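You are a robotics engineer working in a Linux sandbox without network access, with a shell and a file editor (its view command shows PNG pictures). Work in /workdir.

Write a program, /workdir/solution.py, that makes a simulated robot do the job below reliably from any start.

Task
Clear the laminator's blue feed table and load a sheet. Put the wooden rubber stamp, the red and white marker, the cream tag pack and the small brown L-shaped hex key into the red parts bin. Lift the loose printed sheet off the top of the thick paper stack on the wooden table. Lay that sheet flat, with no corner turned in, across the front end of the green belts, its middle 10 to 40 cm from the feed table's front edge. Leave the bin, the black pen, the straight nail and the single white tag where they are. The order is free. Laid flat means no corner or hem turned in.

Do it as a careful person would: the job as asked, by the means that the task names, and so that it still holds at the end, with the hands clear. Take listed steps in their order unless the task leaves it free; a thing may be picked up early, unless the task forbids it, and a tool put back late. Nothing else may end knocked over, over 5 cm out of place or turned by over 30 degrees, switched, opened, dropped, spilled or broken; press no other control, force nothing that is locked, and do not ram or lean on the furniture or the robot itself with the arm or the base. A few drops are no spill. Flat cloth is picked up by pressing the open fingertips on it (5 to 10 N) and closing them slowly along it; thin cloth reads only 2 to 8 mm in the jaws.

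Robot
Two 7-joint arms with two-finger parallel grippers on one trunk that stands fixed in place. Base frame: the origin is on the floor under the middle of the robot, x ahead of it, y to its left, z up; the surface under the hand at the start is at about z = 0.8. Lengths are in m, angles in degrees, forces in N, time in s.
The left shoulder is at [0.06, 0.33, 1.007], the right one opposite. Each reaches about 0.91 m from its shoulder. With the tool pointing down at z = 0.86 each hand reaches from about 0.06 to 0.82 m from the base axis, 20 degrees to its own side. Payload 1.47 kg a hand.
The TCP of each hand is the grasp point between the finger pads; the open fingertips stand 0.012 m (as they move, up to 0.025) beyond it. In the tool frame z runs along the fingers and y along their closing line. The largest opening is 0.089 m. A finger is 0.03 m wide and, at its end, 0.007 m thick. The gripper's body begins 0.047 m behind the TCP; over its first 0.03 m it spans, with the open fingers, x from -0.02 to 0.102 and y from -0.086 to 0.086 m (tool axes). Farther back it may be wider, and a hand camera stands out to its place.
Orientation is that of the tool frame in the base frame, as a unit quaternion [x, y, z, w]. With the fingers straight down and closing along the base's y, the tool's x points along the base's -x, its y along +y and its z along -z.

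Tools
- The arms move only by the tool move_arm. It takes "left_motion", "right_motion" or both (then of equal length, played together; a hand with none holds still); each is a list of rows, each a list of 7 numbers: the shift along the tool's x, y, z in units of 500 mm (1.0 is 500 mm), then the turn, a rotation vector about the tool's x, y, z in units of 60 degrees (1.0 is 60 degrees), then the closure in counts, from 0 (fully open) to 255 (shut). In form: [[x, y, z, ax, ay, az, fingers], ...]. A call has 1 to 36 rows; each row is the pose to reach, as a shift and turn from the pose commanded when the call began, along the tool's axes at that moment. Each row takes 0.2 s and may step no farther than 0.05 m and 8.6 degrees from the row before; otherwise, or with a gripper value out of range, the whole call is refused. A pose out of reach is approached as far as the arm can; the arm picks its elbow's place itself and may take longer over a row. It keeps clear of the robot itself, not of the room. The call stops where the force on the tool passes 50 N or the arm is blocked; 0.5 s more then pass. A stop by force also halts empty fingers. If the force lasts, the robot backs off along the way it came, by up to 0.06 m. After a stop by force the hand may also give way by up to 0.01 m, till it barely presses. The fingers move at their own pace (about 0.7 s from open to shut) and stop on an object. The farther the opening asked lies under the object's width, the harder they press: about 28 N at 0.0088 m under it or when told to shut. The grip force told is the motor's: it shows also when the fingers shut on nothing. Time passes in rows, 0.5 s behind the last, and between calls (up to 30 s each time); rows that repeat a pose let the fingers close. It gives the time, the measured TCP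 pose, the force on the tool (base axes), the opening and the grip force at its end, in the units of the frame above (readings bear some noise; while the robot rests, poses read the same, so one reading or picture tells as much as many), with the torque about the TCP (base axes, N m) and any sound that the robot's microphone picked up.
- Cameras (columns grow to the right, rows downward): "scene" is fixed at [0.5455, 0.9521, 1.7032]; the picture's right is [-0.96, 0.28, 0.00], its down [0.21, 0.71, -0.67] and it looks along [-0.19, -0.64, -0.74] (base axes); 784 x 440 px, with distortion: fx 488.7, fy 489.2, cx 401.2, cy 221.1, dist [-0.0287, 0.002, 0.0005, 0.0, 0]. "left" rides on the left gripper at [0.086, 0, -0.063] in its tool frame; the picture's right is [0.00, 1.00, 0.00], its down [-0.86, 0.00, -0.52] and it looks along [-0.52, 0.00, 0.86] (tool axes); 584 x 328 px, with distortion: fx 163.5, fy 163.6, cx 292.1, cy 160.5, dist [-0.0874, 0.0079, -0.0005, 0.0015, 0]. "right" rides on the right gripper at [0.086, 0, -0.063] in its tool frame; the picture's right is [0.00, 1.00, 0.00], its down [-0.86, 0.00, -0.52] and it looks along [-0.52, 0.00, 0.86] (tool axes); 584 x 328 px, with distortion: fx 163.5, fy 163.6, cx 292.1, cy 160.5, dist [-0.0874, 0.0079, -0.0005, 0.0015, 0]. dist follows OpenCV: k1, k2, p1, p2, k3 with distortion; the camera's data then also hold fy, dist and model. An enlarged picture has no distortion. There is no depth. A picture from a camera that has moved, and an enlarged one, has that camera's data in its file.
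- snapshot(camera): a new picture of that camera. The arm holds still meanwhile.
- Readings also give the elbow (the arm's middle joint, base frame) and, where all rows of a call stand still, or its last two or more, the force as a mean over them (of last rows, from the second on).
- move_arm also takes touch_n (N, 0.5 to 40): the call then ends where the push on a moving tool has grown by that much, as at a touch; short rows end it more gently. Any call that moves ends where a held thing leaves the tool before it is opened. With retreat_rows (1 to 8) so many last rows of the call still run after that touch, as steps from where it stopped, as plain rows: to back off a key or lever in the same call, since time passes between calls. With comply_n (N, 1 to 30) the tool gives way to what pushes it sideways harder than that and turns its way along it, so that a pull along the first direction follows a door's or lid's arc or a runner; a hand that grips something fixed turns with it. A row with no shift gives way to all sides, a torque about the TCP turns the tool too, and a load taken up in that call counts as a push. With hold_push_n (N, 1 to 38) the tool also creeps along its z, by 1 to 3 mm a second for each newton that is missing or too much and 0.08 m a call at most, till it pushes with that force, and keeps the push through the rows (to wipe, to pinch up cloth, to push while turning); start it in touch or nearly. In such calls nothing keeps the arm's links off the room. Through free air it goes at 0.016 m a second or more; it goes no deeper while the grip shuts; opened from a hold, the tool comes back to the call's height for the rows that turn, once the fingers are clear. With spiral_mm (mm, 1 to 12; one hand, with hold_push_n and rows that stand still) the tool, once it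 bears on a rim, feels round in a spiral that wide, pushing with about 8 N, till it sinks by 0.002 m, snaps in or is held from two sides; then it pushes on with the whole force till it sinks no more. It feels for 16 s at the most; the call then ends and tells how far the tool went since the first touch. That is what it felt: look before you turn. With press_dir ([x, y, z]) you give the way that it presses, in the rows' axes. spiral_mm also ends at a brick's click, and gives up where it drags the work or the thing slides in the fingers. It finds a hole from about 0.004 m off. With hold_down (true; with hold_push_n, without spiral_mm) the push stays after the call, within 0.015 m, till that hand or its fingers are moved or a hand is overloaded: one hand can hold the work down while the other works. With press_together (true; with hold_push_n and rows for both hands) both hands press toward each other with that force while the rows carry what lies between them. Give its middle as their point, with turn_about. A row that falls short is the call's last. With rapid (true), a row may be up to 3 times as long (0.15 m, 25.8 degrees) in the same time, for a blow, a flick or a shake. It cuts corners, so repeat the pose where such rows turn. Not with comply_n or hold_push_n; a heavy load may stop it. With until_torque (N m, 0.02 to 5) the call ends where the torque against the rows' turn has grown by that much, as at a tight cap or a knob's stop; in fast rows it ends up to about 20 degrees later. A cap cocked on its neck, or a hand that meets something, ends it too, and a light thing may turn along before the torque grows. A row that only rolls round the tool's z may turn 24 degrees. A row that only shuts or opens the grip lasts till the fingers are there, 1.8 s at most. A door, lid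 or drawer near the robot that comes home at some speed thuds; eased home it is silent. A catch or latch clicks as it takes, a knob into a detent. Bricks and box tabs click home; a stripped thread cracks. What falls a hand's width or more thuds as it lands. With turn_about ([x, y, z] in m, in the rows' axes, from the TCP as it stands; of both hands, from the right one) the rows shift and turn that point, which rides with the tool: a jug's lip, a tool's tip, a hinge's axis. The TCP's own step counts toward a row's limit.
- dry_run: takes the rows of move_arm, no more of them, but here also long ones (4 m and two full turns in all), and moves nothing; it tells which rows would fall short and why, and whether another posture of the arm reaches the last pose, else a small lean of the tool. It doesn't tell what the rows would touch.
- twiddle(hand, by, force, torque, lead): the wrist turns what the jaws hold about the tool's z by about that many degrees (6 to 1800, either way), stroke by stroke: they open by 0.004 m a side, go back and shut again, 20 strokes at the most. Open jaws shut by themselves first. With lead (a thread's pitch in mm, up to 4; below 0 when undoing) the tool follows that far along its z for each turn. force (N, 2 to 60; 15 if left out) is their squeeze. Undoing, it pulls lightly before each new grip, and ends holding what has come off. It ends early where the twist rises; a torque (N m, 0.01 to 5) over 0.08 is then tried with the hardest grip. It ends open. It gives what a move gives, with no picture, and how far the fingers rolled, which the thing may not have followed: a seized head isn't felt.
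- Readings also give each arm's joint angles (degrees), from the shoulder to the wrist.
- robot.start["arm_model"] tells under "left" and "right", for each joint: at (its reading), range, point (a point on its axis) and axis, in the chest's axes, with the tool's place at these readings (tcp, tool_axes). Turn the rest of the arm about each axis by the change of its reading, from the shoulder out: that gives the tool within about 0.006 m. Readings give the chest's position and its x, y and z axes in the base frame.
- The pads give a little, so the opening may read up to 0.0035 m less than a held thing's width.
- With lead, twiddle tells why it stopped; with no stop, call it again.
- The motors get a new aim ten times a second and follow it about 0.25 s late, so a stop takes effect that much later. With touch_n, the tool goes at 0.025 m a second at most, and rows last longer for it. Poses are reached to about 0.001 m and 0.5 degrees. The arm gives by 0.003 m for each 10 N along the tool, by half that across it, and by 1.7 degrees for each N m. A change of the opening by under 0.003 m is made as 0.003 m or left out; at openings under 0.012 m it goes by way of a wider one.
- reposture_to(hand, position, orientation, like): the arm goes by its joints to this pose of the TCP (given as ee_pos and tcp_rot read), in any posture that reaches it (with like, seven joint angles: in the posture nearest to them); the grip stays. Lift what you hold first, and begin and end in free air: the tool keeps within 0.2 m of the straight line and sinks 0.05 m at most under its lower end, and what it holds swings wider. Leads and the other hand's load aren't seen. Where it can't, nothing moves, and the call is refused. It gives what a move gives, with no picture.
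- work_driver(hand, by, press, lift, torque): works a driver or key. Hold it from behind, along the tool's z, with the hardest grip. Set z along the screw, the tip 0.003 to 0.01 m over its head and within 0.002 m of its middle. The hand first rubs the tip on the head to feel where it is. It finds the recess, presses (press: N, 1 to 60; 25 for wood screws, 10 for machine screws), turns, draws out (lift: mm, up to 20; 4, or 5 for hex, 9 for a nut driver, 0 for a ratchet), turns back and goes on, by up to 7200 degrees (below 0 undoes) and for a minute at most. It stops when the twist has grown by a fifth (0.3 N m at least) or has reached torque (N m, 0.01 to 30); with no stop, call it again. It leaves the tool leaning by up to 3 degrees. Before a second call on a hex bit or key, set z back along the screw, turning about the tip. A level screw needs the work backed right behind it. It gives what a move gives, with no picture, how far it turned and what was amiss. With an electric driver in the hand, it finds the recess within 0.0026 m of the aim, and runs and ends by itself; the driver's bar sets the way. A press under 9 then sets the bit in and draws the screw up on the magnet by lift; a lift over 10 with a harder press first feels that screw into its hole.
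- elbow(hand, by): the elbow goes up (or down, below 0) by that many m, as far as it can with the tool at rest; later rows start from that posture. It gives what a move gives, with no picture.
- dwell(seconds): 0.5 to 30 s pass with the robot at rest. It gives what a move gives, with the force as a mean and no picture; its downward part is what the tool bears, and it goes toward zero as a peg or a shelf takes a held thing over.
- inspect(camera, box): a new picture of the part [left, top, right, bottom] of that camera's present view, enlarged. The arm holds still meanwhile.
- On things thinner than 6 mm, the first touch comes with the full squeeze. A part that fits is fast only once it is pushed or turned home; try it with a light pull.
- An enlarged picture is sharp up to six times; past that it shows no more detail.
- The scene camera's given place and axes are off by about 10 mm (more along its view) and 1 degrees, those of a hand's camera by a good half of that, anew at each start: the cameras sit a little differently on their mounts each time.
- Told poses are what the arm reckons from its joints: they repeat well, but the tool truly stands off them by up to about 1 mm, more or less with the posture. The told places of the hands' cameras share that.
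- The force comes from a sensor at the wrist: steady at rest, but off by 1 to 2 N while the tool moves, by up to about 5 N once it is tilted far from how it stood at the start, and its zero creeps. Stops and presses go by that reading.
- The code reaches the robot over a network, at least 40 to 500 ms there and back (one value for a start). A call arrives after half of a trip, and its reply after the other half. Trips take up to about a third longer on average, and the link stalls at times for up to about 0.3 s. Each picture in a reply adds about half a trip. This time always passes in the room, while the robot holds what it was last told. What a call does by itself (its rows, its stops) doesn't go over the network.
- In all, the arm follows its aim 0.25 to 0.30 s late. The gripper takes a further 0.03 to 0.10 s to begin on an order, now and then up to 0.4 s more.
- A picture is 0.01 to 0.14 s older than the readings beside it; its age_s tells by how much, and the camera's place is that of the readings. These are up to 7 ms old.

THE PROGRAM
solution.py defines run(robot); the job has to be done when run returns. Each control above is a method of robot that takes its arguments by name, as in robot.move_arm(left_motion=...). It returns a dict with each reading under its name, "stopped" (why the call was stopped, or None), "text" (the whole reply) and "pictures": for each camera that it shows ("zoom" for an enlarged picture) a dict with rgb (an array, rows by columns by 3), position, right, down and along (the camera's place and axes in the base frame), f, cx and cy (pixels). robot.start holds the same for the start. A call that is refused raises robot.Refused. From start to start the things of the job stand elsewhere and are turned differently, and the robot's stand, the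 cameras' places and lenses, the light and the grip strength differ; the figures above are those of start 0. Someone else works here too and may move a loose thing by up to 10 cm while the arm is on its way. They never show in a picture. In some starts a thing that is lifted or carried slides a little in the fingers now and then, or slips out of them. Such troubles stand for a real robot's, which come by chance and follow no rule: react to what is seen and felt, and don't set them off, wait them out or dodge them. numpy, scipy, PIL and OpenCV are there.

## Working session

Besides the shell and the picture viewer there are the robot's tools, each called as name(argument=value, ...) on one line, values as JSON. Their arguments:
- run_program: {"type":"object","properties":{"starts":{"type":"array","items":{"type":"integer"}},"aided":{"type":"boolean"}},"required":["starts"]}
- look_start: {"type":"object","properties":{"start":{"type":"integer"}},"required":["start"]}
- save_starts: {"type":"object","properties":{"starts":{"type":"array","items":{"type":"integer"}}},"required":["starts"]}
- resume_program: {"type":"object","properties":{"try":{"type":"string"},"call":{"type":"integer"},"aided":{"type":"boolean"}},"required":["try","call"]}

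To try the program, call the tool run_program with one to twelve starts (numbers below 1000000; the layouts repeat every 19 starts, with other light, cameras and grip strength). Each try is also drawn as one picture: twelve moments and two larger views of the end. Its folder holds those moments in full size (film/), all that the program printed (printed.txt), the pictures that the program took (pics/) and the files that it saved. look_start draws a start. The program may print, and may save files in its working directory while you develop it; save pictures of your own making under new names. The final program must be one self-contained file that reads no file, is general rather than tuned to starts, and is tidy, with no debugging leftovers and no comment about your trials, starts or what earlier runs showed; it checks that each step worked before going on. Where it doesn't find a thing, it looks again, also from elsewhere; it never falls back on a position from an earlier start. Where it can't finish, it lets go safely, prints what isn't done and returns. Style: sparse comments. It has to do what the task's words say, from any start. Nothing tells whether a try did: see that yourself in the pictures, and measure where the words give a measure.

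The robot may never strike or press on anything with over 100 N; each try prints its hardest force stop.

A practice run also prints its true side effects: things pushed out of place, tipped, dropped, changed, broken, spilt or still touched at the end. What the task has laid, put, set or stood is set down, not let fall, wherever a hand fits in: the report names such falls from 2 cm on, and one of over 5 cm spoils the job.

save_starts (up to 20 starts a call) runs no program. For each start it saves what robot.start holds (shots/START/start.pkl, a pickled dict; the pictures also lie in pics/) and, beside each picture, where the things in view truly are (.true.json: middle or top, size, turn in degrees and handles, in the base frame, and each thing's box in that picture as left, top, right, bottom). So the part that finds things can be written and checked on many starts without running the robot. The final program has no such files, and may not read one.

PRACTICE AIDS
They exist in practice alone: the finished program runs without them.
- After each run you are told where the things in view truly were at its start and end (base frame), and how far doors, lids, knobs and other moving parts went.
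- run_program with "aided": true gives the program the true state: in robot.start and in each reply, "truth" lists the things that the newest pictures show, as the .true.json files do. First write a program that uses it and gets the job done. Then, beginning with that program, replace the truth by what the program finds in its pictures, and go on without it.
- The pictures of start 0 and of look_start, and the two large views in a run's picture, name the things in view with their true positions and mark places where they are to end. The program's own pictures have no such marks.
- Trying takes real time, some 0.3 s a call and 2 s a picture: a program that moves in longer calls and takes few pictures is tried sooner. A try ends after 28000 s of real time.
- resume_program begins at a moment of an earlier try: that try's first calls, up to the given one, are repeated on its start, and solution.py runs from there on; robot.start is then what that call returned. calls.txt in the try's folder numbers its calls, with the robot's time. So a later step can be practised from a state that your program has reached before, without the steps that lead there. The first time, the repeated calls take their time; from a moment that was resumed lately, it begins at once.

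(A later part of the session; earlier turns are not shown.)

```bash
cd /workdir && cat src/d_see.py
```

```text
def labelled(wood, warm):
    """The wood together with the label that it frames."""
    frame = ndi.binary_closing(warm, iterations=2)
    holes, count = ndi.label(ndi.binary_fill_holes(frame) & ~frame)
    grown = ndi.grey_dilation(holes, 9) * (warm | (holes > 0))
    wooden = np.bincount(grown[wood], minlength=count + 1) > 0.3 * np.bincount(grown[warm], minlength=count + 1)
    return wood | wooden[grown] & (grown > 0)


def colours(view, white):
    """Stores with a view its colour classes, given the colour of the bare table top."""
    rgb = cv2.GaussianBlur(view.rgb.astype(np.float32), (0, 0), 0.8) / white + 2
    R, G, B = np.moveaxis(rgb, -1, 0)
    r, b = R / G, B / G
    level = np.percentile(G, 90)
    red = ((r > 1.6) & (b > 0.7) | (r > 2.4)) & (R > 26)
    view.balanced, view.hidden = rgb, view.cover(view.hand, 0.02)
    view.classes = {
        "red": red,
        "wood": (r > 1.13) & (b < 0.73) & (R > 30) & ~red,
        "cream": (r > 0.95) & (r < 1.17) & (b > 0.7) & (b < 0.925) & (G > 0.5 * level),
        "white": (r > 0.88) & (r < 1.25) & (b > 0.925) & (b < 1.2) & (G > 0.4 * level),
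    }
    view.classes["wood"] = labelled(view.classes["wood"], r > 1.13) & ~red
    smooth = cv2.GaussianBlur(b, (0, 0), 1.3)
    bare = np.median(smooth[view.classes["white"]]).clip(0.985, 1.02) if view.classes["white"].any() else 1.0
    view.classes["ivory"] = (view.classes["cream"] | view.classes["white"]) & (smooth < bare - 0.03)
    view.votes = {name: np.where(view.hidden, 0, np.where(shown, 1, -1)).astype(np.int8)
                  for name, shown in view.classes.items()}
    view.votes["wood"][red] = 0
    return view


def blobs(mask, least):
    """Pixel lists (column, row) of a mask's patches, the largest first."""
    count, labels, stats, _ = cv2.connectedComponentsWithStats(mask.astype(np.uint8), connectivity=4)
    order = [i for i in np.argsort(-stats[:, 4]) if i and stats[i, 4] >= least]
    return [np.argwhere(labels == i)[:, ::-1] for i in order[:6]]


# ---------------------------------------------------------------- feed table and camera mount

def blue(top):
    return (top[..., 2] > 1.7 * top[..., 0]) & (top[..., 2] > 1.2 * top[..., 1]) & (top[..., 2] > 40)


def rough_table(view):
    """Front edge (x) and middle (y) of the feed table from the front bar of its blue frame, or None."""
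    xs, ys = np.arange(0.0, 0.7, 0.005), np.arange(-0.8, 1.0, 0.005)
    bars = blobs(ndi.binary_opening(blue(view.overhead(view.rgb, xs, ys, TABLE)), np.ones((2, 25))), 250)
    if not bars:
        return None
    y, x = ys[bars[0][:, 0]], xs[bars[0][:, 1]]
    return (np.percentile(x, 10), (y.min() + y.max()) / 2) if 0.7 < np.ptp(y) < 0.9 else None


def front_edge(views, front, middle):
    xs, ys = front + np.arange(-0.08, 0.08, 0.001), middle + np.arange(-0.15, 0.15, 0.005)
    bars = [blue(view.overhead(view.rgb, xs, ys, TABLE)) for view in views]
    edges = np.concatenate([xs[bar.argmax(0)][bar.sum(0) > 12] for bar in bars])
    return np.median(edges) if len(edges) else front


def table_white(views, front, middle):
    xs, ys = front + np.arange(0.1, 0.45, 0.004), middle + np.arange(-0.3, 0.25, 0.004)
    top = np.concatenate([view.overhead(view.rgb, xs, ys, TABLE).reshape(-1, 3) for view in views])
    top = top[(top.max(1) < 245) & (top.min(1) > 0.7 * top.max(1)) & (top.min(1) > 20)]
    top = top[top[:, 1] > 0.6 * np.percentile(top[:, 1], 80)]
    return np.median(top / top[:, 1:2], 0).astype(np.float32)


def belt_points(view, white, front, middle):
    """Rays (camera axes) to points on the belts' centre lines, and the points' y."""
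    xs, ys = front + np.arange(0.12, 0.7, 0.008), middle + np.arange(-0.33, 0.33, 0.001)
    shown = view.rgb / white * ~view.cover(view.hand, 0.06)[..., None]
    top = ndi.gaussian_filter1d(view.overhead(shown, xs, ys, TABLE), 1.2, axis=1)
    belts = (top[..., 0] < 0.96 * top[..., 1]) & (top[..., 0] < 0.6 * ndi.grey_closing(top[..., 0], (1, 65)))
    points = []
    for x, row, belt in zip(xs, top, belts):
        for span, in ndi.find_objects(ndi.label(belt)[0]):
            if not 36 < span.stop - span.start < 58 or span.start < 16 or span.stop > len(ys) - 17:
                continue
            dark, edges = np.median(row[span, 0]), []
            for end, way in ((span.start, -1), (span.stop - 1, 1)):
                index = end + way * np.arange(-6, 15)
                bare, light = row[index[-4:]].mean(0), row[index, 0]
                half = (bare[0] + dark) / 2
                k = np.argmax(light > half)
                if k and bare.min() > 0.86 * bare.max() and bare[0] > 1.7 * dark:
                    edges.append(index[k - 1] + way * (half - light[k - 1]) / (light[k] - light[k - 1]))
            if len(edges) == 2:
                points.append([x, ys[0] + 0.001 * np.mean(edges), TABLE])
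    points = np.reshape(points, (-1, 3))
    return (points - view.p) @ view.R, points[:, 1]


def calibrate(views, white, front, middle):
    """The camera mount that makes the belts straight and the same in all views, and the belts' middle."""
    rays, ys = zip(*[belt_points(view, white, front, middle) for view in views])
    order = np.sort(np.concatenate(ys))
    counts = np.searchsorted(order, order + 0.012) - np.searchsorted(order, order - 0.012)
    lines = []
    for y in order[np.argsort(-counts)][:np.count_nonzero(counts > 20)]:
        if all(abs(y - other) > 0.06 for other in lines):
            lines.append(y)
    if len(lines) < 3:
        raise Trouble("the belts are not clear enough to check the camera against")
    nearest = [np.abs(y[:, None] - lines).argmin(1) for y in ys]

    def misfit(a):
        errors = [a[:3] / 0.006, a[3:6] / 0.01, a[6:7] / 0.05]
        for view, d, k in zip(views, rays, nearest):
            view.correct(a[:6])
            d = d @ view.R.T
            points = view.p + d * (TABLE - view.p[2]) / d[:, 2:]
            noise = 0.0005 + 0.5 * np.linalg.norm(points - view.p, axis=1) / view.focal[0]
            errors.append((points[:, 1] - a[7:][k] - a[6] * (points[:, 0] - front - 0.3)) / noise)
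        return np.concatenate(errors)

    a = least_squares(misfit, np.r_[np.zeros(7), lines], loss="soft_l1", f_scale=0.5, x_scale=0.001).x
    misfit(a)
    return a[:6], (a[7:].min() + a[7:].max()) / 2 + 0.006 if 0.4 < np.ptp(a[7:]) < 0.46 else middle


# ---------------------------------------------------------------- things

@dataclass(eq=False)
class Shape:
    """A thing in one way of lying; its x runs along it and its z starts at its foot."""
    name: str
    parts: dict                     # convex pieces by colour
    bulk: list                      # boxes that hold it, as (x range, y range, top)
    anchor: tuple = (0, 0, 0)       # middle of the main patch of its first colour
    grip: tuple = (0, 0)            # width between the jaws, and height of the gripped place
    along: tuple = (0, 0)           # stretch of its x where it may be gripped
    pitch: tuple = (-12, 35)
    round: bool = False

    def boxes(self, pose):
        return [placed(block(x, y, (0, top)), pose) for x, y, top in self.bulk]

    def foot(self, spacing=0.012):
        (x0, x1), (y0, y1), _ = self.bulk[0]
        edge = path(*[(x, y, 0) for x, y in ((x0, y0), (x1, y0), (x1, y1), (x0, y1), (x0, y0))], spacing=spacing)
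        return np.vstack([edge, line((x0, 0, 0), (x1, 0, 0), spacing)])


def bin_shell():
    def slab(x, y, top):
        points = block(x, y, (0.0, top))
        points[:, :2] *= np.where(points[:, 2:] > 0, [0.94 + 0.06 * top / 0.126, 1], [0.94, 0.96])
        return points
    w, front, back = 0.075, -0.118, 0.115
    sides = [slab((s * w, s * (w - thick)), (front, end), 0.125)
             for s in (-1, 1) for thick, end in ((0.003, back), (0.011, front + 0.003))]
    return sides + [slab((-w, w), (back - 0.003, back), 0.125), slab((-w, w), (front, back - 0.003), 0.065)]


def tipped(pieces, R):
    """The stamp's pieces when it is turned about its knob and the knob lies on the table."""
    return [(piece - [0, 0, 0.062]) @ R.T + [0, 0, 0.0157] for piece in pieces]


STAMP_PARTS = [block((-0.031, 0.031), (-0.0155, 0.0155), (0.002, 0.02)), rod((0, 0, 0.02), (0, 0, 0.05), 0.007),
               ball(np.array([0, 0, 0.062]), 0.0157)]
BIN = Shape("bin", {"red": bin_shell()}, [((-0.075, 0.075), (-0.118, 0.118), 0.126)], (0, 0, 0.08))
STAMP = Shape("stamp", {"wood": STAMP_PARTS},
              [((-0.031, 0.031), (-0.016, 0.016), 0.021), ((-0.015, 0.015), (-0.015, 0.015), 0.078)],
              (0, 0, 0.033), (0.031, 0.062), round=True)
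STAMP_ON_SIDE = Shape("stamp on its side", {"wood": tipped(STAMP_PARTS, turn("YZ", 90, 90))},
                      [((-0.062, 0.016), (-0.031, 0.031), 0.032)], (-0.035, 0, 0.016), (0.031, 0.0157), pitch=(-10, 10))
STAMP_ON_END = Shape("stamp on its end", {"wood": tipped(STAMP_PARTS, turn("Y", 108))},
                     [((-0.069, 0.016), (-0.016, 0.016), 0.064)], (-0.028, 0, 0.025), (0.031, 0.0157), pitch=(-8, 8))
PACK = Shape("tag pack", {"cream": [block((-0.046, 0.046), (-0.0195, 0.0195), (0.036,))]},
             [((-0.046, 0.046), (-0.02, 0.02), 0.036)], (0, 0, 0.036), (0.039, 0.025), (-0.028, 0.028))
PACK_ON_SIDE = Shape("tag pack on its side", {"ivory": [block((-0.046, 0.046), (-0.018, 0.018), (0.004, 0.039))]},
                     [((-0.046, 0.046), (-0.019, 0.019), 0.039)], (0, 0, 0.025), (0.036, 0.027), (-0.025, 0.025))
MARKER = Shape("marker", {"red": [rod((0.02, 0, 0.009), (0.067, 0, 0.009), 0.009),
                                  block((-0.067, -0.061), (-0.007, 0.007), (0.013,))],
                          "white": [rod((-0.057, 0, 0.009), (0.017, 0, 0.009), 0.008)]},
               [((-0.068, 0.068), (-0.01, 0.01), 0.018)], (0.044, 0, 0.009), (0.017, 0.009), (-0.025, 0.002), (-12, 30))
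KEY = Shape("hex key", {}, [((-0.01, 0.049), (-0.012, 0.012), 0.003)], grip=(0.0215, 0.002), pitch=(0, 0))


def agreement(views, shape, pose):
    """Sum of the votes under a shape's outline, and the mean vote of each piece that is in view."""
    pieces = [(colour, placed(piece, pose)) for colour, group in shape.parts.items() for piece in group]
    total = 0.0
    for view in views:
        for colour in shape.parts:
            window, mask = view.outline([piece for own, piece in pieces if own == colour])
            total += int(view.votes[colour][window][mask].sum()) * {"white": 0.2, "ivory": 0.4}.get(colour, 1.0)
    return total


def likeness(views, shape, pose):
    """Mean vote under the worst-fitting piece of a shape; -1 if most of it is out of view."""
    means, seen = [], []
    for colour, pieces in shape.parts.items():
        for piece in pieces:
            parts = [view.outline([placed(piece, pose)]) for view in views]
            votes = np.concatenate([view.votes[colour][window][mask] for view, (window, mask) in zip(views, parts)])
            seen.append(np.count_nonzero(votes) > 25)
            means += [votes.sum() / np.count_nonzero(votes)] if seen[-1] else []
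    return min(means) if np.mean(seen) > 0.6 else -1.0


def refine(views, shape, pose, reach=0.008, free_height=False):
    """Climbs to the pose of best agreement."""
    pose = np.array(pose, float)
    spin = np.degrees(1 / max(np.abs(np.vstack(pieces)[:, :2]).max() for pieces in shape.parts.values()))
    best = agreement(views, shape, pose)
    while reach > 0.0003:
        along, across = turn("Z", pose[3])[:, :2].T
        moves = [(*along, 0), (*across, 0), (0, 0, 0, spin), (*across * 0.6, spin), (*across * 0.6, -spin)]
        if free_height:
            sight = (views[0].p - pose[:3]) / np.linalg.norm(views[0].p - pose[:3])
            moves += [(*UP, 0), (*sight, 0)]
        before = best
        for move in np.array(moves) * reach:
            for trial in (pose + move, pose - move):
                score = agreement(views, shape, trial)
                if score > best:
                    best, pose = score, trial
                    break
        if best == before:
            reach /= 2
    return pose, best


def find_shape(views, shape, allowed, height=TABLE):
    """Best pose of a shape whose middle passes the test `allowed`, and its agreement; or None."""
    spots, found = [], []
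    for view in views:
        for pixels in blobs(ndi.binary_closing(view.votes[next(iter(shape.parts))] > 0, iterations=2), 80):
            spot = view.on_plane(pixels[::1 + len(pixels) // 300], height + shape.anchor[2]).mean(0)
            poses = [np.r_[spot - turn("Z", a) @ shape.anchor, a] for a in np.arange(-180.0, 180, 12)]
            poses = [pose for pose in poses if allowed(pose)]
            if not poses or any(np.linalg.norm(spot - other) < 0.008 for other in spots):
                continue
            spots.append(spot)
            scores = np.array([agreement(views, shape, pose) for pose in poses])
            peaks = np.flatnonzero((scores >= np.roll(scores, 1)) & (scores >= np.roll(scores, -1)) & (scores > 0))
            found += [refine(views, shape, poses[k]) for k in peaks[np.argsort(-scores[peaks])][:3]]
    good = [(pose, score) for pose, score in found if allowed(pose) and likeness(views, shape, pose) > 0.15]
    return max(good, key=lambda item: item[1], default=None)


def patch_pose(view, mask, floor, height):
    """Middle and long direction of a mask's largest patch, taken to lie at a height above a floor; or None."""
    for pixels in blobs(ndi.binary_opening(ndi.binary_closing(mask, iterations=4)), 60)[:1]:
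        points = view.on_plane(pixels, floor + height)[:, :2]
        spread, axes = np.linalg.eigh(np.cov(points.T))
        if spread[0] > 0.0025 ** 2 and spread[1] > 0.008 ** 2:
            return np.r_[points.mean(0), floor, heading(axes[:, 1])]
    return None


def key_trace(view, xs, ys, height, others):
    """Overhead map (0 to 1) of thin lines that are browner or darker than both their sides."""
    top = np.log(view.overhead(view.balanced, xs, ys, height + 0.002) + 4)
    disc = cv2.getStructuringElement(cv2.MORPH_ELLIPSE, (9, 9))
    tint = cv2.GaussianBlur(top[..., 0] - top[..., 1], (0, 0), 0.7)
    brown = cv2.morphologyEx(tint, cv2.MORPH_TOPHAT, disc) / 0.35
    dark = cv2.morphologyEx(top[..., 0], cv2.MORPH_BLACKHAT, disc) / 0.4 * (tint > -0.05)
    free = view.overhead(~view.cover(others, 0.002) & ~view.hidden, xs, ys, height + 0.002) > 0.99
    return ((np.maximum(brown, dark) - 0.15) / 0.85).clip(0, 1) * ndi.binary_erosion(free, iterations=2)


def find_key(views, area, others, allowed, height=TABLE, least=0.3):
    """Pose of the hex key: its origin lies inside the bend, its x along the long leg. None if there is none."""
    xs, ys = np.arange(area[0], area[2], 0.001), np.arange(area[1], area[3], 0.001)
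    grid = np.stack(np.meshgrid(xs, ys, indexing="ij"), -1)
    trace = np.max([key_trace(view, xs, ys, height, others) for view in views], 0) * allowed(grid)
    spots, padded, smooth = np.argwhere(trace > 0.3), np.pad(trace, 45), cv2.GaussianBlur(trace, (0, 0), 1.0)
    long = np.c_[np.linspace(-22, 24, 13), np.zeros(13)]
    short = np.c_[np.full(4, -27.0), np.linspace(6, 17, 4)]
    beside = np.vstack([long[2::2] + [0, 6], long[::2] - [0, 6], short[1:] + [6, 0], short - [6, 0],
                        [[35, 0], [40, 0], [-35, 0], [-27, -8], [-27, 27]]])
    pattern = np.vstack([long, short, beside])

    def score(values, side):
        """Side 0 stands for a key whose short leg points up."""
        first, second = values[..., :13].mean(-1), values[..., 13:17].mean(-1)
        if side == 0:
            return 0.6 * np.percentile(values[..., :13], 20, axis=-1) - 2 * values[..., 17:].mean(-1)
        return 0.5 * np.minimum(first, second) + 0.35 * first + 0.15 * second - values[..., 17:].mean(-1)

    def offsets(angle, side):
        return (pattern * [1, side or 1]) @ turn("Z", angle)[:2, :2].T

    if not len(spots):
        return None
    best = []
    for side in (1, -1, 0):
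        for angle in np.arange(-180.0, 180, 4):
            index = spots[:, None] + np.round(offsets(angle, side)).astype(int) + 45
            scores = score(padded[index[..., 0], index[..., 1]], side)
            best.append((scores.max(), *spots[scores.argmax()], angle, side))
    quality, *start, side = max(best)
    print("   key quality", round(quality, 2), side)  #dbg
    if quality < least:
        return None
    a = minimize(lambda a: -score(ndi.map_coordinates(smooth, (offsets(a[2], side) + a[:2]).T, order=1), side), start,
                 method="Nelder-Mead", options={"initial_simplex": start + np.vstack([np.zeros(3), 2 * np.eye(3)])}).x
    middle = np.array([xs[0] + 0.001 * a[0], ys[0] + 0.001 * a[1], height, a[2]])
    return np.r_[placed(np.array([-0.02, 0.009 * side, 0]), middle), a[2]]
```

```bash
cd /workdir && cat src/d_sheet.py src/e_plan.py src/f_job.py
```

```text
# ---------------------------------------------------------------- the sheet

WIDTH, LENGTH = 0.312, 0.457
SHEET = Shape("sheet", {"cream": [block((-0.218, 0.218), (-0.142, 0.142), (0.001,))]},
              [((-LENGTH / 2, LENGTH / 2), (-WIDTH / 2, WIDTH / 2), 0.001)])


def sheet_edge(view, front, middle):
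    """Middle of the near edge of the sheet on the stack and the heading of its length, or None."""
    xs, ys, guess = front + np.arange(-0.15, 0.6, 0.002), middle + np.arange(0.2, 1.0, 0.002), TABLE + 0.24
    light = view.overhead(view.balanced[..., :2].mean(-1), xs, ys, guess)
    hidden = view.overhead(~view.hidden, xs, ys, guess) < 0.99
    paper = ndi.binary_fill_holes(ndi.binary_closing(light > 0.85 * np.percentile(light, 90), iterations=2))
    for pixels in blobs(ndi.binary_opening(paper, iterations=8), 24000)[:1]:
        corners = cv2.boxPoints(cv2.minAreaRect(pixels))[:, ::-1] * 0.002 + [xs[0], ys[0]]
        near, far = corners[np.argsort(corners[:, 1])].reshape(2, 2, 2).mean(1)
        pose = np.r_[near, guess, heading(far - near)]
        half = np.linalg.norm(np.diff(corners[np.argsort(corners[:, 1])[:2]], axis=0)) / 2
        across, along = np.linspace(-0.8, 0.8, 30) * half, np.linspace(0.02, 0.2, 30)
        rims = [rim(view, placed(np.c_[u + 0 * v, v + 0 * u, 0 * u * v], pose), turn("Z", pose[3] + out)[:, 0])
                for u, v, out in ((0, across, 180), (along, half, 90), (along, -half, -90))]
        if min(map(len, rims)) < 8:
            return None
        end, left, right = rims
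        angle = pose[3] - np.degrees(np.arctan(theilslopes(*((end - pose[:3]) @ turn("Z", pose[3]))[:, :2].T)[0]))
        end, left, right = (np.median(points @ turn("Z", angle), 0) for points in rims)
        scale = WIDTH / (left[1] - right[1])
        if 0.8 < scale < 1.25:
            return np.r_[view.p + scale * (turn("Z", angle) @ [end[0], (left[1] + right[1]) / 2, guess] - view.p), angle]
    return None


def rim(view, points, outward):
    """Where the light falls most steeply on the way out past each point."""
    shifts = np.arange(-0.025, 0.025, 0.0005)
    lines = points[:, None] + shifts[:, None] * outward
    uv = view.project(lines).astype(np.float32)
    light, seen = (cv2.remap(image.astype(np.float32), uv[..., 0], uv[..., 1], cv2.INTER_LINEAR)
                   for image in (view.balanced[..., 1], ~view.hidden))
    steepest = ndi.gaussian_filter1d(light, 2, axis=1, order=1).argmin(1)
    return lines[np.arange(len(points)), steepest][seen.min(1) > 0.99]


# ---------------------------------------------------------------- planning

AJAR = 0.008
BIN_FLOOR, BIN_RIM = TABLE + 0.004, TABLE + 0.126
BIN_WALLS = [((s * inner, s * 0.4), (-0.118, 0.4), top) for s in (-1, 1) for inner, top in ((0.068, 0.04), (0.07, 0.126))]
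BIN_WALLS += [((s * 0.062, s * 0.4), (-0.118, -0.11), 0.126) for s in (-1, 1)]
BIN_WALLS += [((-0.4, 0.4), (0.099, 0.4), 0.126), ((-0.4, 0.4), (-0.4, -0.108), 0.065)]


def clearance(points, obstacles, most=0.05):
    """Least distance of each set of points from boxes that stand on the table, given as (bulk, pose)."""
    least = np.full(len(points), most, np.float32)
    x, y, z = np.ascontiguousarray(np.moveaxis(points, -1, 0), np.float32)
    for bulk, pose in obstacles:
        px, py, pz, c, s = np.float32([*pose[:3], np.cos(np.radians(pose[3])), np.sin(np.radians(pose[3]))])
        u, v = (x - px) * c + (y - py) * s, (y - py) * c - (x - px) * s
        for xs, ys, top in bulk:
            du, dv = (abs(w - (a + b) / 2) - abs(b - a) / 2 for w, (a, b) in ((u, xs), (v, ys)))
            least = np.minimum(least, np.maximum(np.maximum(du, dv), z - (pz + top)).min(1))
    return least


def reach_left(p, R, side="left"):
    """What is left of the arm's reach and of the wrist's roll at tool poses, the lesser, as a length."""
    along = R[..., 2]
    wrist = p - 0.247 * along - SHOULDER[side]
    ahead = (wrist * along).sum(-1)
    stretch = np.hypot(ahead, np.linalg.norm(wrist - ahead[..., None] * along, axis=-1) - 0.076)
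    roll = abs(wrap(heading(R[..., 0]) - heading(p - SHOULDER[side])))
    return np.minimum(0.646 - stretch, (150 - roll) * 0.001)


def carry(points, p, R):
    return p[:, None] + points @ R.transpose(0, 2, 1)


@dataclass
class Grip:
    """The opening on a thing and before it is taken, and the TCP and tool axes in the thing's frame."""
    width: float
    gape: float
    point: np.ndarray = None
    axes: np.ndarray = None

    def on(self, pose):
        return placed(self.point, pose), turn("Z", pose[3]) @ self.axes

    def room(self, pose, obstacles):
        p, R = self.on(pose)
        return clearance(carry(np.vstack(hand_parts(self.gape)), p[None], R[None]), obstacles)[0]


@dataclass
class Plan:
    """How a thing is gripped, and where the hand lets it go in the bin."""
    shape: Shape
    grip: Grip
    room: float                     # round the hand as it takes the thing
    release: tuple
    lift: float                     # height above the release at which all is clear of the rim
    drop: float                     # height of the release above the floor
    rest: np.ndarray                # the thing's pose in the bin


def grips(shape, spin, pitch, along):
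    width, height = shape.grip
    R = facing(spin if shape.round else 180 * np.round(spin / 180), pitch)
    room = height - 0.0015 - 0.016 * abs(np.sin(np.radians(pitch)))
    depth = np.minimum(0.012, room / np.cos(np.radians(pitch)))
    return np.c_[along, 0 * along, height + 0 * along] + R[..., 2] * (depth - fingertip(width))[:, None], R


def key_grip(pose, around):
    """Of the grips over the key's bend that the hand has room for, the one most nearly square to the long leg."""
    options = []
    for spin in range(-180, 180, 10):
        R = facing(spin)
        along, across = (KEY.foot(0.002) @ R[:, :2]).T
        span = across[abs(along) < 0.02]
        point = R[:, 1] * (span.min() + span.max()) / 2 + (fingertip(KEY.grip[0]) + 0.0015) * UP
        grip = Grip(np.ptp(span) - 0.002, np.ptp(span) + 0.016, point, R)
        p, R = grip.on(pose)
        room = min(grip.room(pose, around), reach_left(p, R), reach_left(p + 0.14 * UP, R), 0.006)
        options.append((room - 0.00003 * abs(wrap(spin, 180)) - 0.000003 * abs(wrap(pose[3] + spin + 20)), grip))
    return max(options, key=lambda option: option[0])[1]


def plan_transfer(shape, pose, around, bin_pose, stored, grip, seed):
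    """Searches place and, if it is open, grip together for the most room round the hand and the least fall."""
    parts, foot = hand_parts(grip.gape), shape.foot()
    open_hand, pads, loose_hand = np.vstack(parts), len(parts[0]) * 2, np.vstack(hand_parts(grip.width + AJAR))
    inside = [(other.bulk, at) for other, at in stored if other is not KEY]
    walls = [(BIN_WALLS, bin_pose)]
    wanted_y = {KEY: 0.06, MARKER: 0.06, PACK: -0.01, PACK_ON_SIDE: -0.01}.get(shape, -0.07)

    def judge(a):
        x, y, yaw, tilt, roll, drop = a[3:]
        n = len(x)
        q, S = grips(shape, *a[:3]) if grip.point is None else (np.tile(grip.point, (n, 1)), np.tile(grip.axes, (n, 1, 1)))
        p, R = placed(q, pose), turn("Z", pose[3]) @ S
        hand = carry(open_hand, p, R)
        picking = np.min([clearance(hand, around), hand[:, pads:, 2].min(1) - pose[2] - 0.004,
                          reach_left(p, R) + 0.003, reach_left(p + 0.14 * UP, R) + 0.003], 0)
        lying = turn("ZYX", yaw, tilt, roll)
        spot = placed(np.c_[x, y, np.full(n, BIN_FLOOR - TABLE)], bin_pose)
        p, R = spot + (lying @ q[..., None])[..., 0], lying @ S
        hand, thing = carry(loose_hand, p, R), carry(foot, spot, lying)
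        raised = drop + BIN_FLOOR - np.minimum(hand[..., 2].min(1), thing[..., 2].min(1))
        p, hand, thing = p + raised[:, None] * UP, hand + raised[:, None, None] * UP, thing + raised[:, None, None] * UP
        lift = BIN_RIM + 0.02 - BIN_FLOOR - drop
        margins = np.array([picking - 0.003, clearance(hand, walls + inside), clearance(thing, walls) - 0.004,
                            np.minimum(reach_left(p, R), reach_left(p + lift[:, None] * UP, R)),
                            clearance(thing, inside) + 0.004])
        squeeze = -margins / 0.004
        cost = (np.exp(squeeze.clip(max=1)) + 3 * (squeeze - 1).clip(0)).sum(0)
        cost += (raised / 0.03) ** 2 + (raised - 0.014).clip(0) * 40 + 1.2 * abs(y - wanted_y)
        cost += (a[1] / 110) ** 2 + 3 * abs(a[2]) + (shape.bulk[-1][2] / 0.078) ** 2 * (tilt ** 2 + roll ** 2) / 100
        plan_transfer.margins = margins[:, 0]  #dbg
        return cost, (q, S, picking, p, R, lift, np.c_[spot[:, :2], np.full(n, BIN_FLOOR), yaw])

    bounds = [(-269, 269), shape.pitch, shape.along, (-0.05, 0.05), (-0.09, 0.08), (-200, 200), (-35, 35), (-14, 14), (0, 0.04)]
    best = min((differential_evolution(lambda a: judge(a)[0], bounds, strategy="randtobest1bin", popsize=22, maxiter=100,
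                                       tol=0.005, seed=3 * seed + k, polish=False, vectorized=True, updating="deferred")
                for k in range(3)), key=lambda found: found.fun).x
    q, S, room, p, R, lift, rest = (values[0] for values in judge(best[:, None])[1])
    print("plan", shape.name, np.round(best * [1, 1, 1e3, 1e3, 1e3, 1, 1, 1, 1e3]), np.round(plan_transfer.margins * 1000), round(heading(S[:, 0])), round(grip.gape, 3))  #dbg
    return Plan(shape, Grip(grip.width, grip.gape, q, S), room, (p, R), lift, best[-1], rest)


def plan_stroke(shape, pose, around, allowed):
    """Start, end and tool axes for the shut fingers to rake a thing into the open; or None."""
    foot, parts = placed(shape.foot(), pose), hand_parts(0)
    middle, lengths = (foot.min(0) + foot.max(0)) / 2, np.array([0.06, 0.09, 0.12, 0.16, 0.2, 0.24])
    leans = np.array([(0, 0), (12, 0), (-12, 0), (24, 0), (-24, 0), (36, 0), (0, 20), (0, -20), (0, 38), (0, -38)])
    yaw, lean, aside = (a.ravel() for a in np.meshgrid(np.arange(0, 360, 15), range(len(leans)), (-0.008, 0, 0.008)))
    R = facing(yaw) @ turn("YX", *leans[lean].T)
    hand = carry(np.vstack(parts), np.zeros((len(R), 3)), R)
    height = hand[..., 2] - hand[..., 2].min(1, keepdims=True)
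    blade = np.ma.masked_array(hand, np.repeat(height[..., None] > 0.8 * shape.bulk[0][2], 3, 2))
    options = []
    for ahead, across, _ in turn("Z", np.arange(0, 360, 15)).transpose(0, 2, 1):
        shifts = lengths[:, None] * ahead
        rooms = np.array([clearance(foot + k * shifts[:, None], around, 0.085) for k in np.linspace(0, 1, 7)])
        gains = (rooms[-1] - rooms[0] - 0.1 * lengths) * (rooms.min(0) > rooms[0] - 0.003) * allowed(middle + shifts + 0.05 * ahead)
        if gains.max() < 0.005:
            continue
        forward, sideways = (blade * ahead).sum(-1).max(1).data, (blade * across).sum(-1)
        left, right = sideways.max(1).data, sideways.min(1).data
        back = forward + ((middle - foot) @ ahead).max() + 0.005
        start = middle - back[:, None] * ahead + (aside - (left + right) / 2)[:, None] * across - hand[..., 2:].min(1) * UP
        stroke = shifts[gains.argmax()] + 0.005 * ahead
        margin = np.min([clearance(hand + (start + k * stroke)[:, None], around) for k in np.linspace(0, 1, 4)]
                        + [clearance(hand + start[:, None], [(shape.bulk, pose)]) + 0.005,
                           height[:, 2 * len(parts[0]):].min(1) - 0.004,
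                           reach_left(start, R), reach_left(start + 0.14 * UP, R), reach_left(start + stroke, R)], 0)
        worth = (gains.max() + 4 * margin.clip(max=0.007) + (left - right).clip(max=0.03) - 1.5 * abs(aside)
                 - 0.0003 * abs(leans[lean]).sum(1))
        options += [(worth[k], start[k], start[k] + stroke, R[k]) for k in np.flatnonzero(margin > 0)]
    return max(options, key=lambda option: option[0])[1:] if options else None


def fixtures(front, middle):
    """The side guide, its clamps, and the wooden table with the stack."""
    bulk = [((0.15, 0.62), (0.246, 0.28), 0.05), ((0.2, 0.5), (0.25, 0.45), 0.075), ((-0.1, 1.0), (0.33, 1.0), 0.26)]
    return bulk, np.array([front, middle, TABLE, 0.0])


# ---------------------------------------------------------------- the workplace

THINGS = {"hex key": [KEY], "marker": [MARKER], "tag pack": [PACK, PACK_ON_SIDE], "stamp": [STAMP, STAMP_ON_SIDE, STAMP_ON_END]}
# Looks at the table, in its own frame: TCP, camera side, pitch, and the patches (x range, y range) to enlarge.
LOOKS = [((0.27, -0.06, 1.12), -90, 20, [((0.05, 0.49), (-0.36, -0.12)), ((0.05, 0.49), (-0.18, 0.06))]),
         ((0.27, 0.08, 1.12), 90, 20, [((0.05, 0.49), (0.02, 0.26))])]
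MORE_LOOKS = [((0.14, 0.0, 1.12), 0, 25, [((0.16, 0.46), (-0.37, 0.05)), ((0.16, 0.46), (-0.05, 0.37))]),
              ((0.42, -0.2, 1.1), -50, 30, [((0.42, 0.8), (-0.37, -0.1))]),
              ((0.45, 0.12, 1.12), 40, 30, [((0.42, 0.8), (0.1, 0.37))])]
BIN_LOOK = ((0.42, 0.0, 1.06), -10, 35)


class Workplace:
    """The robot, and what it has found out about the feed table and the bin."""

    def __init__(self, robot):
        self.robot = robot
        self.left, self.right = Arm(robot, "left"), Arm(robot, "right")
        self.eye = Eye(self.left)
        self.front = self.middle = self.bin = None

    def at(self, x, y, z):
        return np.array([self.front + x, self.middle + y, z])

    def patch(self, x, y, z=(TABLE, TABLE + 0.02)):
        return block(x, y, z) + self.at(0, 0, 0)

    def rise(self, arm, height=1.0):
        if arm.p[2] < height:
            arm.move([*arm.p[:2], height])

    def stand(self, spot, yaw, pitch):
        """Brings the left hand to a place to look from; empty fingers open on the way."""
        self.rise(self.left)
        if self.left.width:
            self.left.width = OPEN
        pose = self.at(*spot), facing(yaw, pitch)
        if not self.left.move(*pose) or (yaw == -90 and abs(self.left.read("joint angles")[2]) > 35):
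            self.left.reposture(*pose, like=[20, -10, 0, 105, 0, 85, yaw])
        print("   stand", yaw, self.left.read("joint angles"), self.left.read("elbow"))  #dbg

    def let_go(self):
        """Sets down what the left hand may hold, opens it a little and lifts it."""
        arm = self.left
        if not arm.width and arm.read("opening") > 0.0008:
            arm.move([*arm.p[:2], TABLE + 0.025], touch_n=2)
        arm.grip(min(arm.read("opening") + 0.012, OPEN))
        self.rise(arm)

    def look(self, points=None, held=()):
        view = self.eye.look(points)
        view.hand += held
        return colours(view, self.eye.white)

    def find_table(self):
        pictures = self.robot.start["pictures"]
        found = rough_table(View(pictures["left"])) or rough_table(View(pictures["right"]))
        self.right.move([0.3, -0.5, 1.25])
        self.left.reposture([0.42, 0.15, 1.24], facing(-90, 20), like=[30, -10, 0, 100, 0, 90, -50])
        for y, yaw in ((0.15, -90), (0.3, -90), (0.0, -90), (0.1, 90)):
            if found is None:
                self.left.move([0.35, y, 1.25], facing(yaw, 10))
                found = rough_table(self.eye.look())
        if found is None:
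            raise Trouble("the feed table is not in sight")
        self.front, self.middle = found

        views = []
        for spot, yaw, pitch in (((0.25, 0.0, 0.99), -150, 0), LOOKS[0][:3], BIN_LOOK, ((0.15, -0.05, 1.25), 0, 20),
                                 ((0.25, -0.05, 0.98), 60, 10), LOOKS[1][:3]):
            self.stand(spot, yaw, pitch)
            views.append(self.eye.look())
        self.eye.white = table_white(views, *found)
        self.eye.mount, self.middle = calibrate(views, self.eye.white, *found)
        self.front = front_edge([views[1], views[-1]], self.front, self.middle)
        print("table", self.front, self.middle, self.eye.mount * 1000, self.eye.white)  #dbg
        self.bin = self.spot_bin([colours(view, self.eye.white) for view in views[1:4]])

    def spot_bin(self, views):
        found = find_shape(views, BIN, lambda pose: pose[0] > self.front + 0.2 and abs(pose[1] - self.middle) < 0.35)
        if found is None:
            raise Trouble("the parts bin is not in sight")
        return found[0]

    def measure_bin(self, held=list):
        """Measures the bin's place anew and returns the picture; `held` gives the bulk of what the hand holds."""
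        self.stand(*BIN_LOOK)
        view = self.look(BIN.boxes(self.bin + [0, 0, 0.015, 0])[0], held())
        view.votes["red"][view.classes["wood"] | view.classes["cream"] | view.cover(self.contents(), 0.02)] = 0
        pose = refine([view], BIN, self.bin, 0.004)[0]
        print("   bin", pose, likeness([view], BIN, pose))  #dbg
        self.bin = pose if likeness([view], BIN, pose) > 0.3 else self.spot_bin([self.look(None, held())])
        return view

    def contents(self):
        return [placed(block((-0.05, 0.05), (-0.08, 0.09), (0.0, 0.02)), self.bin)]
```

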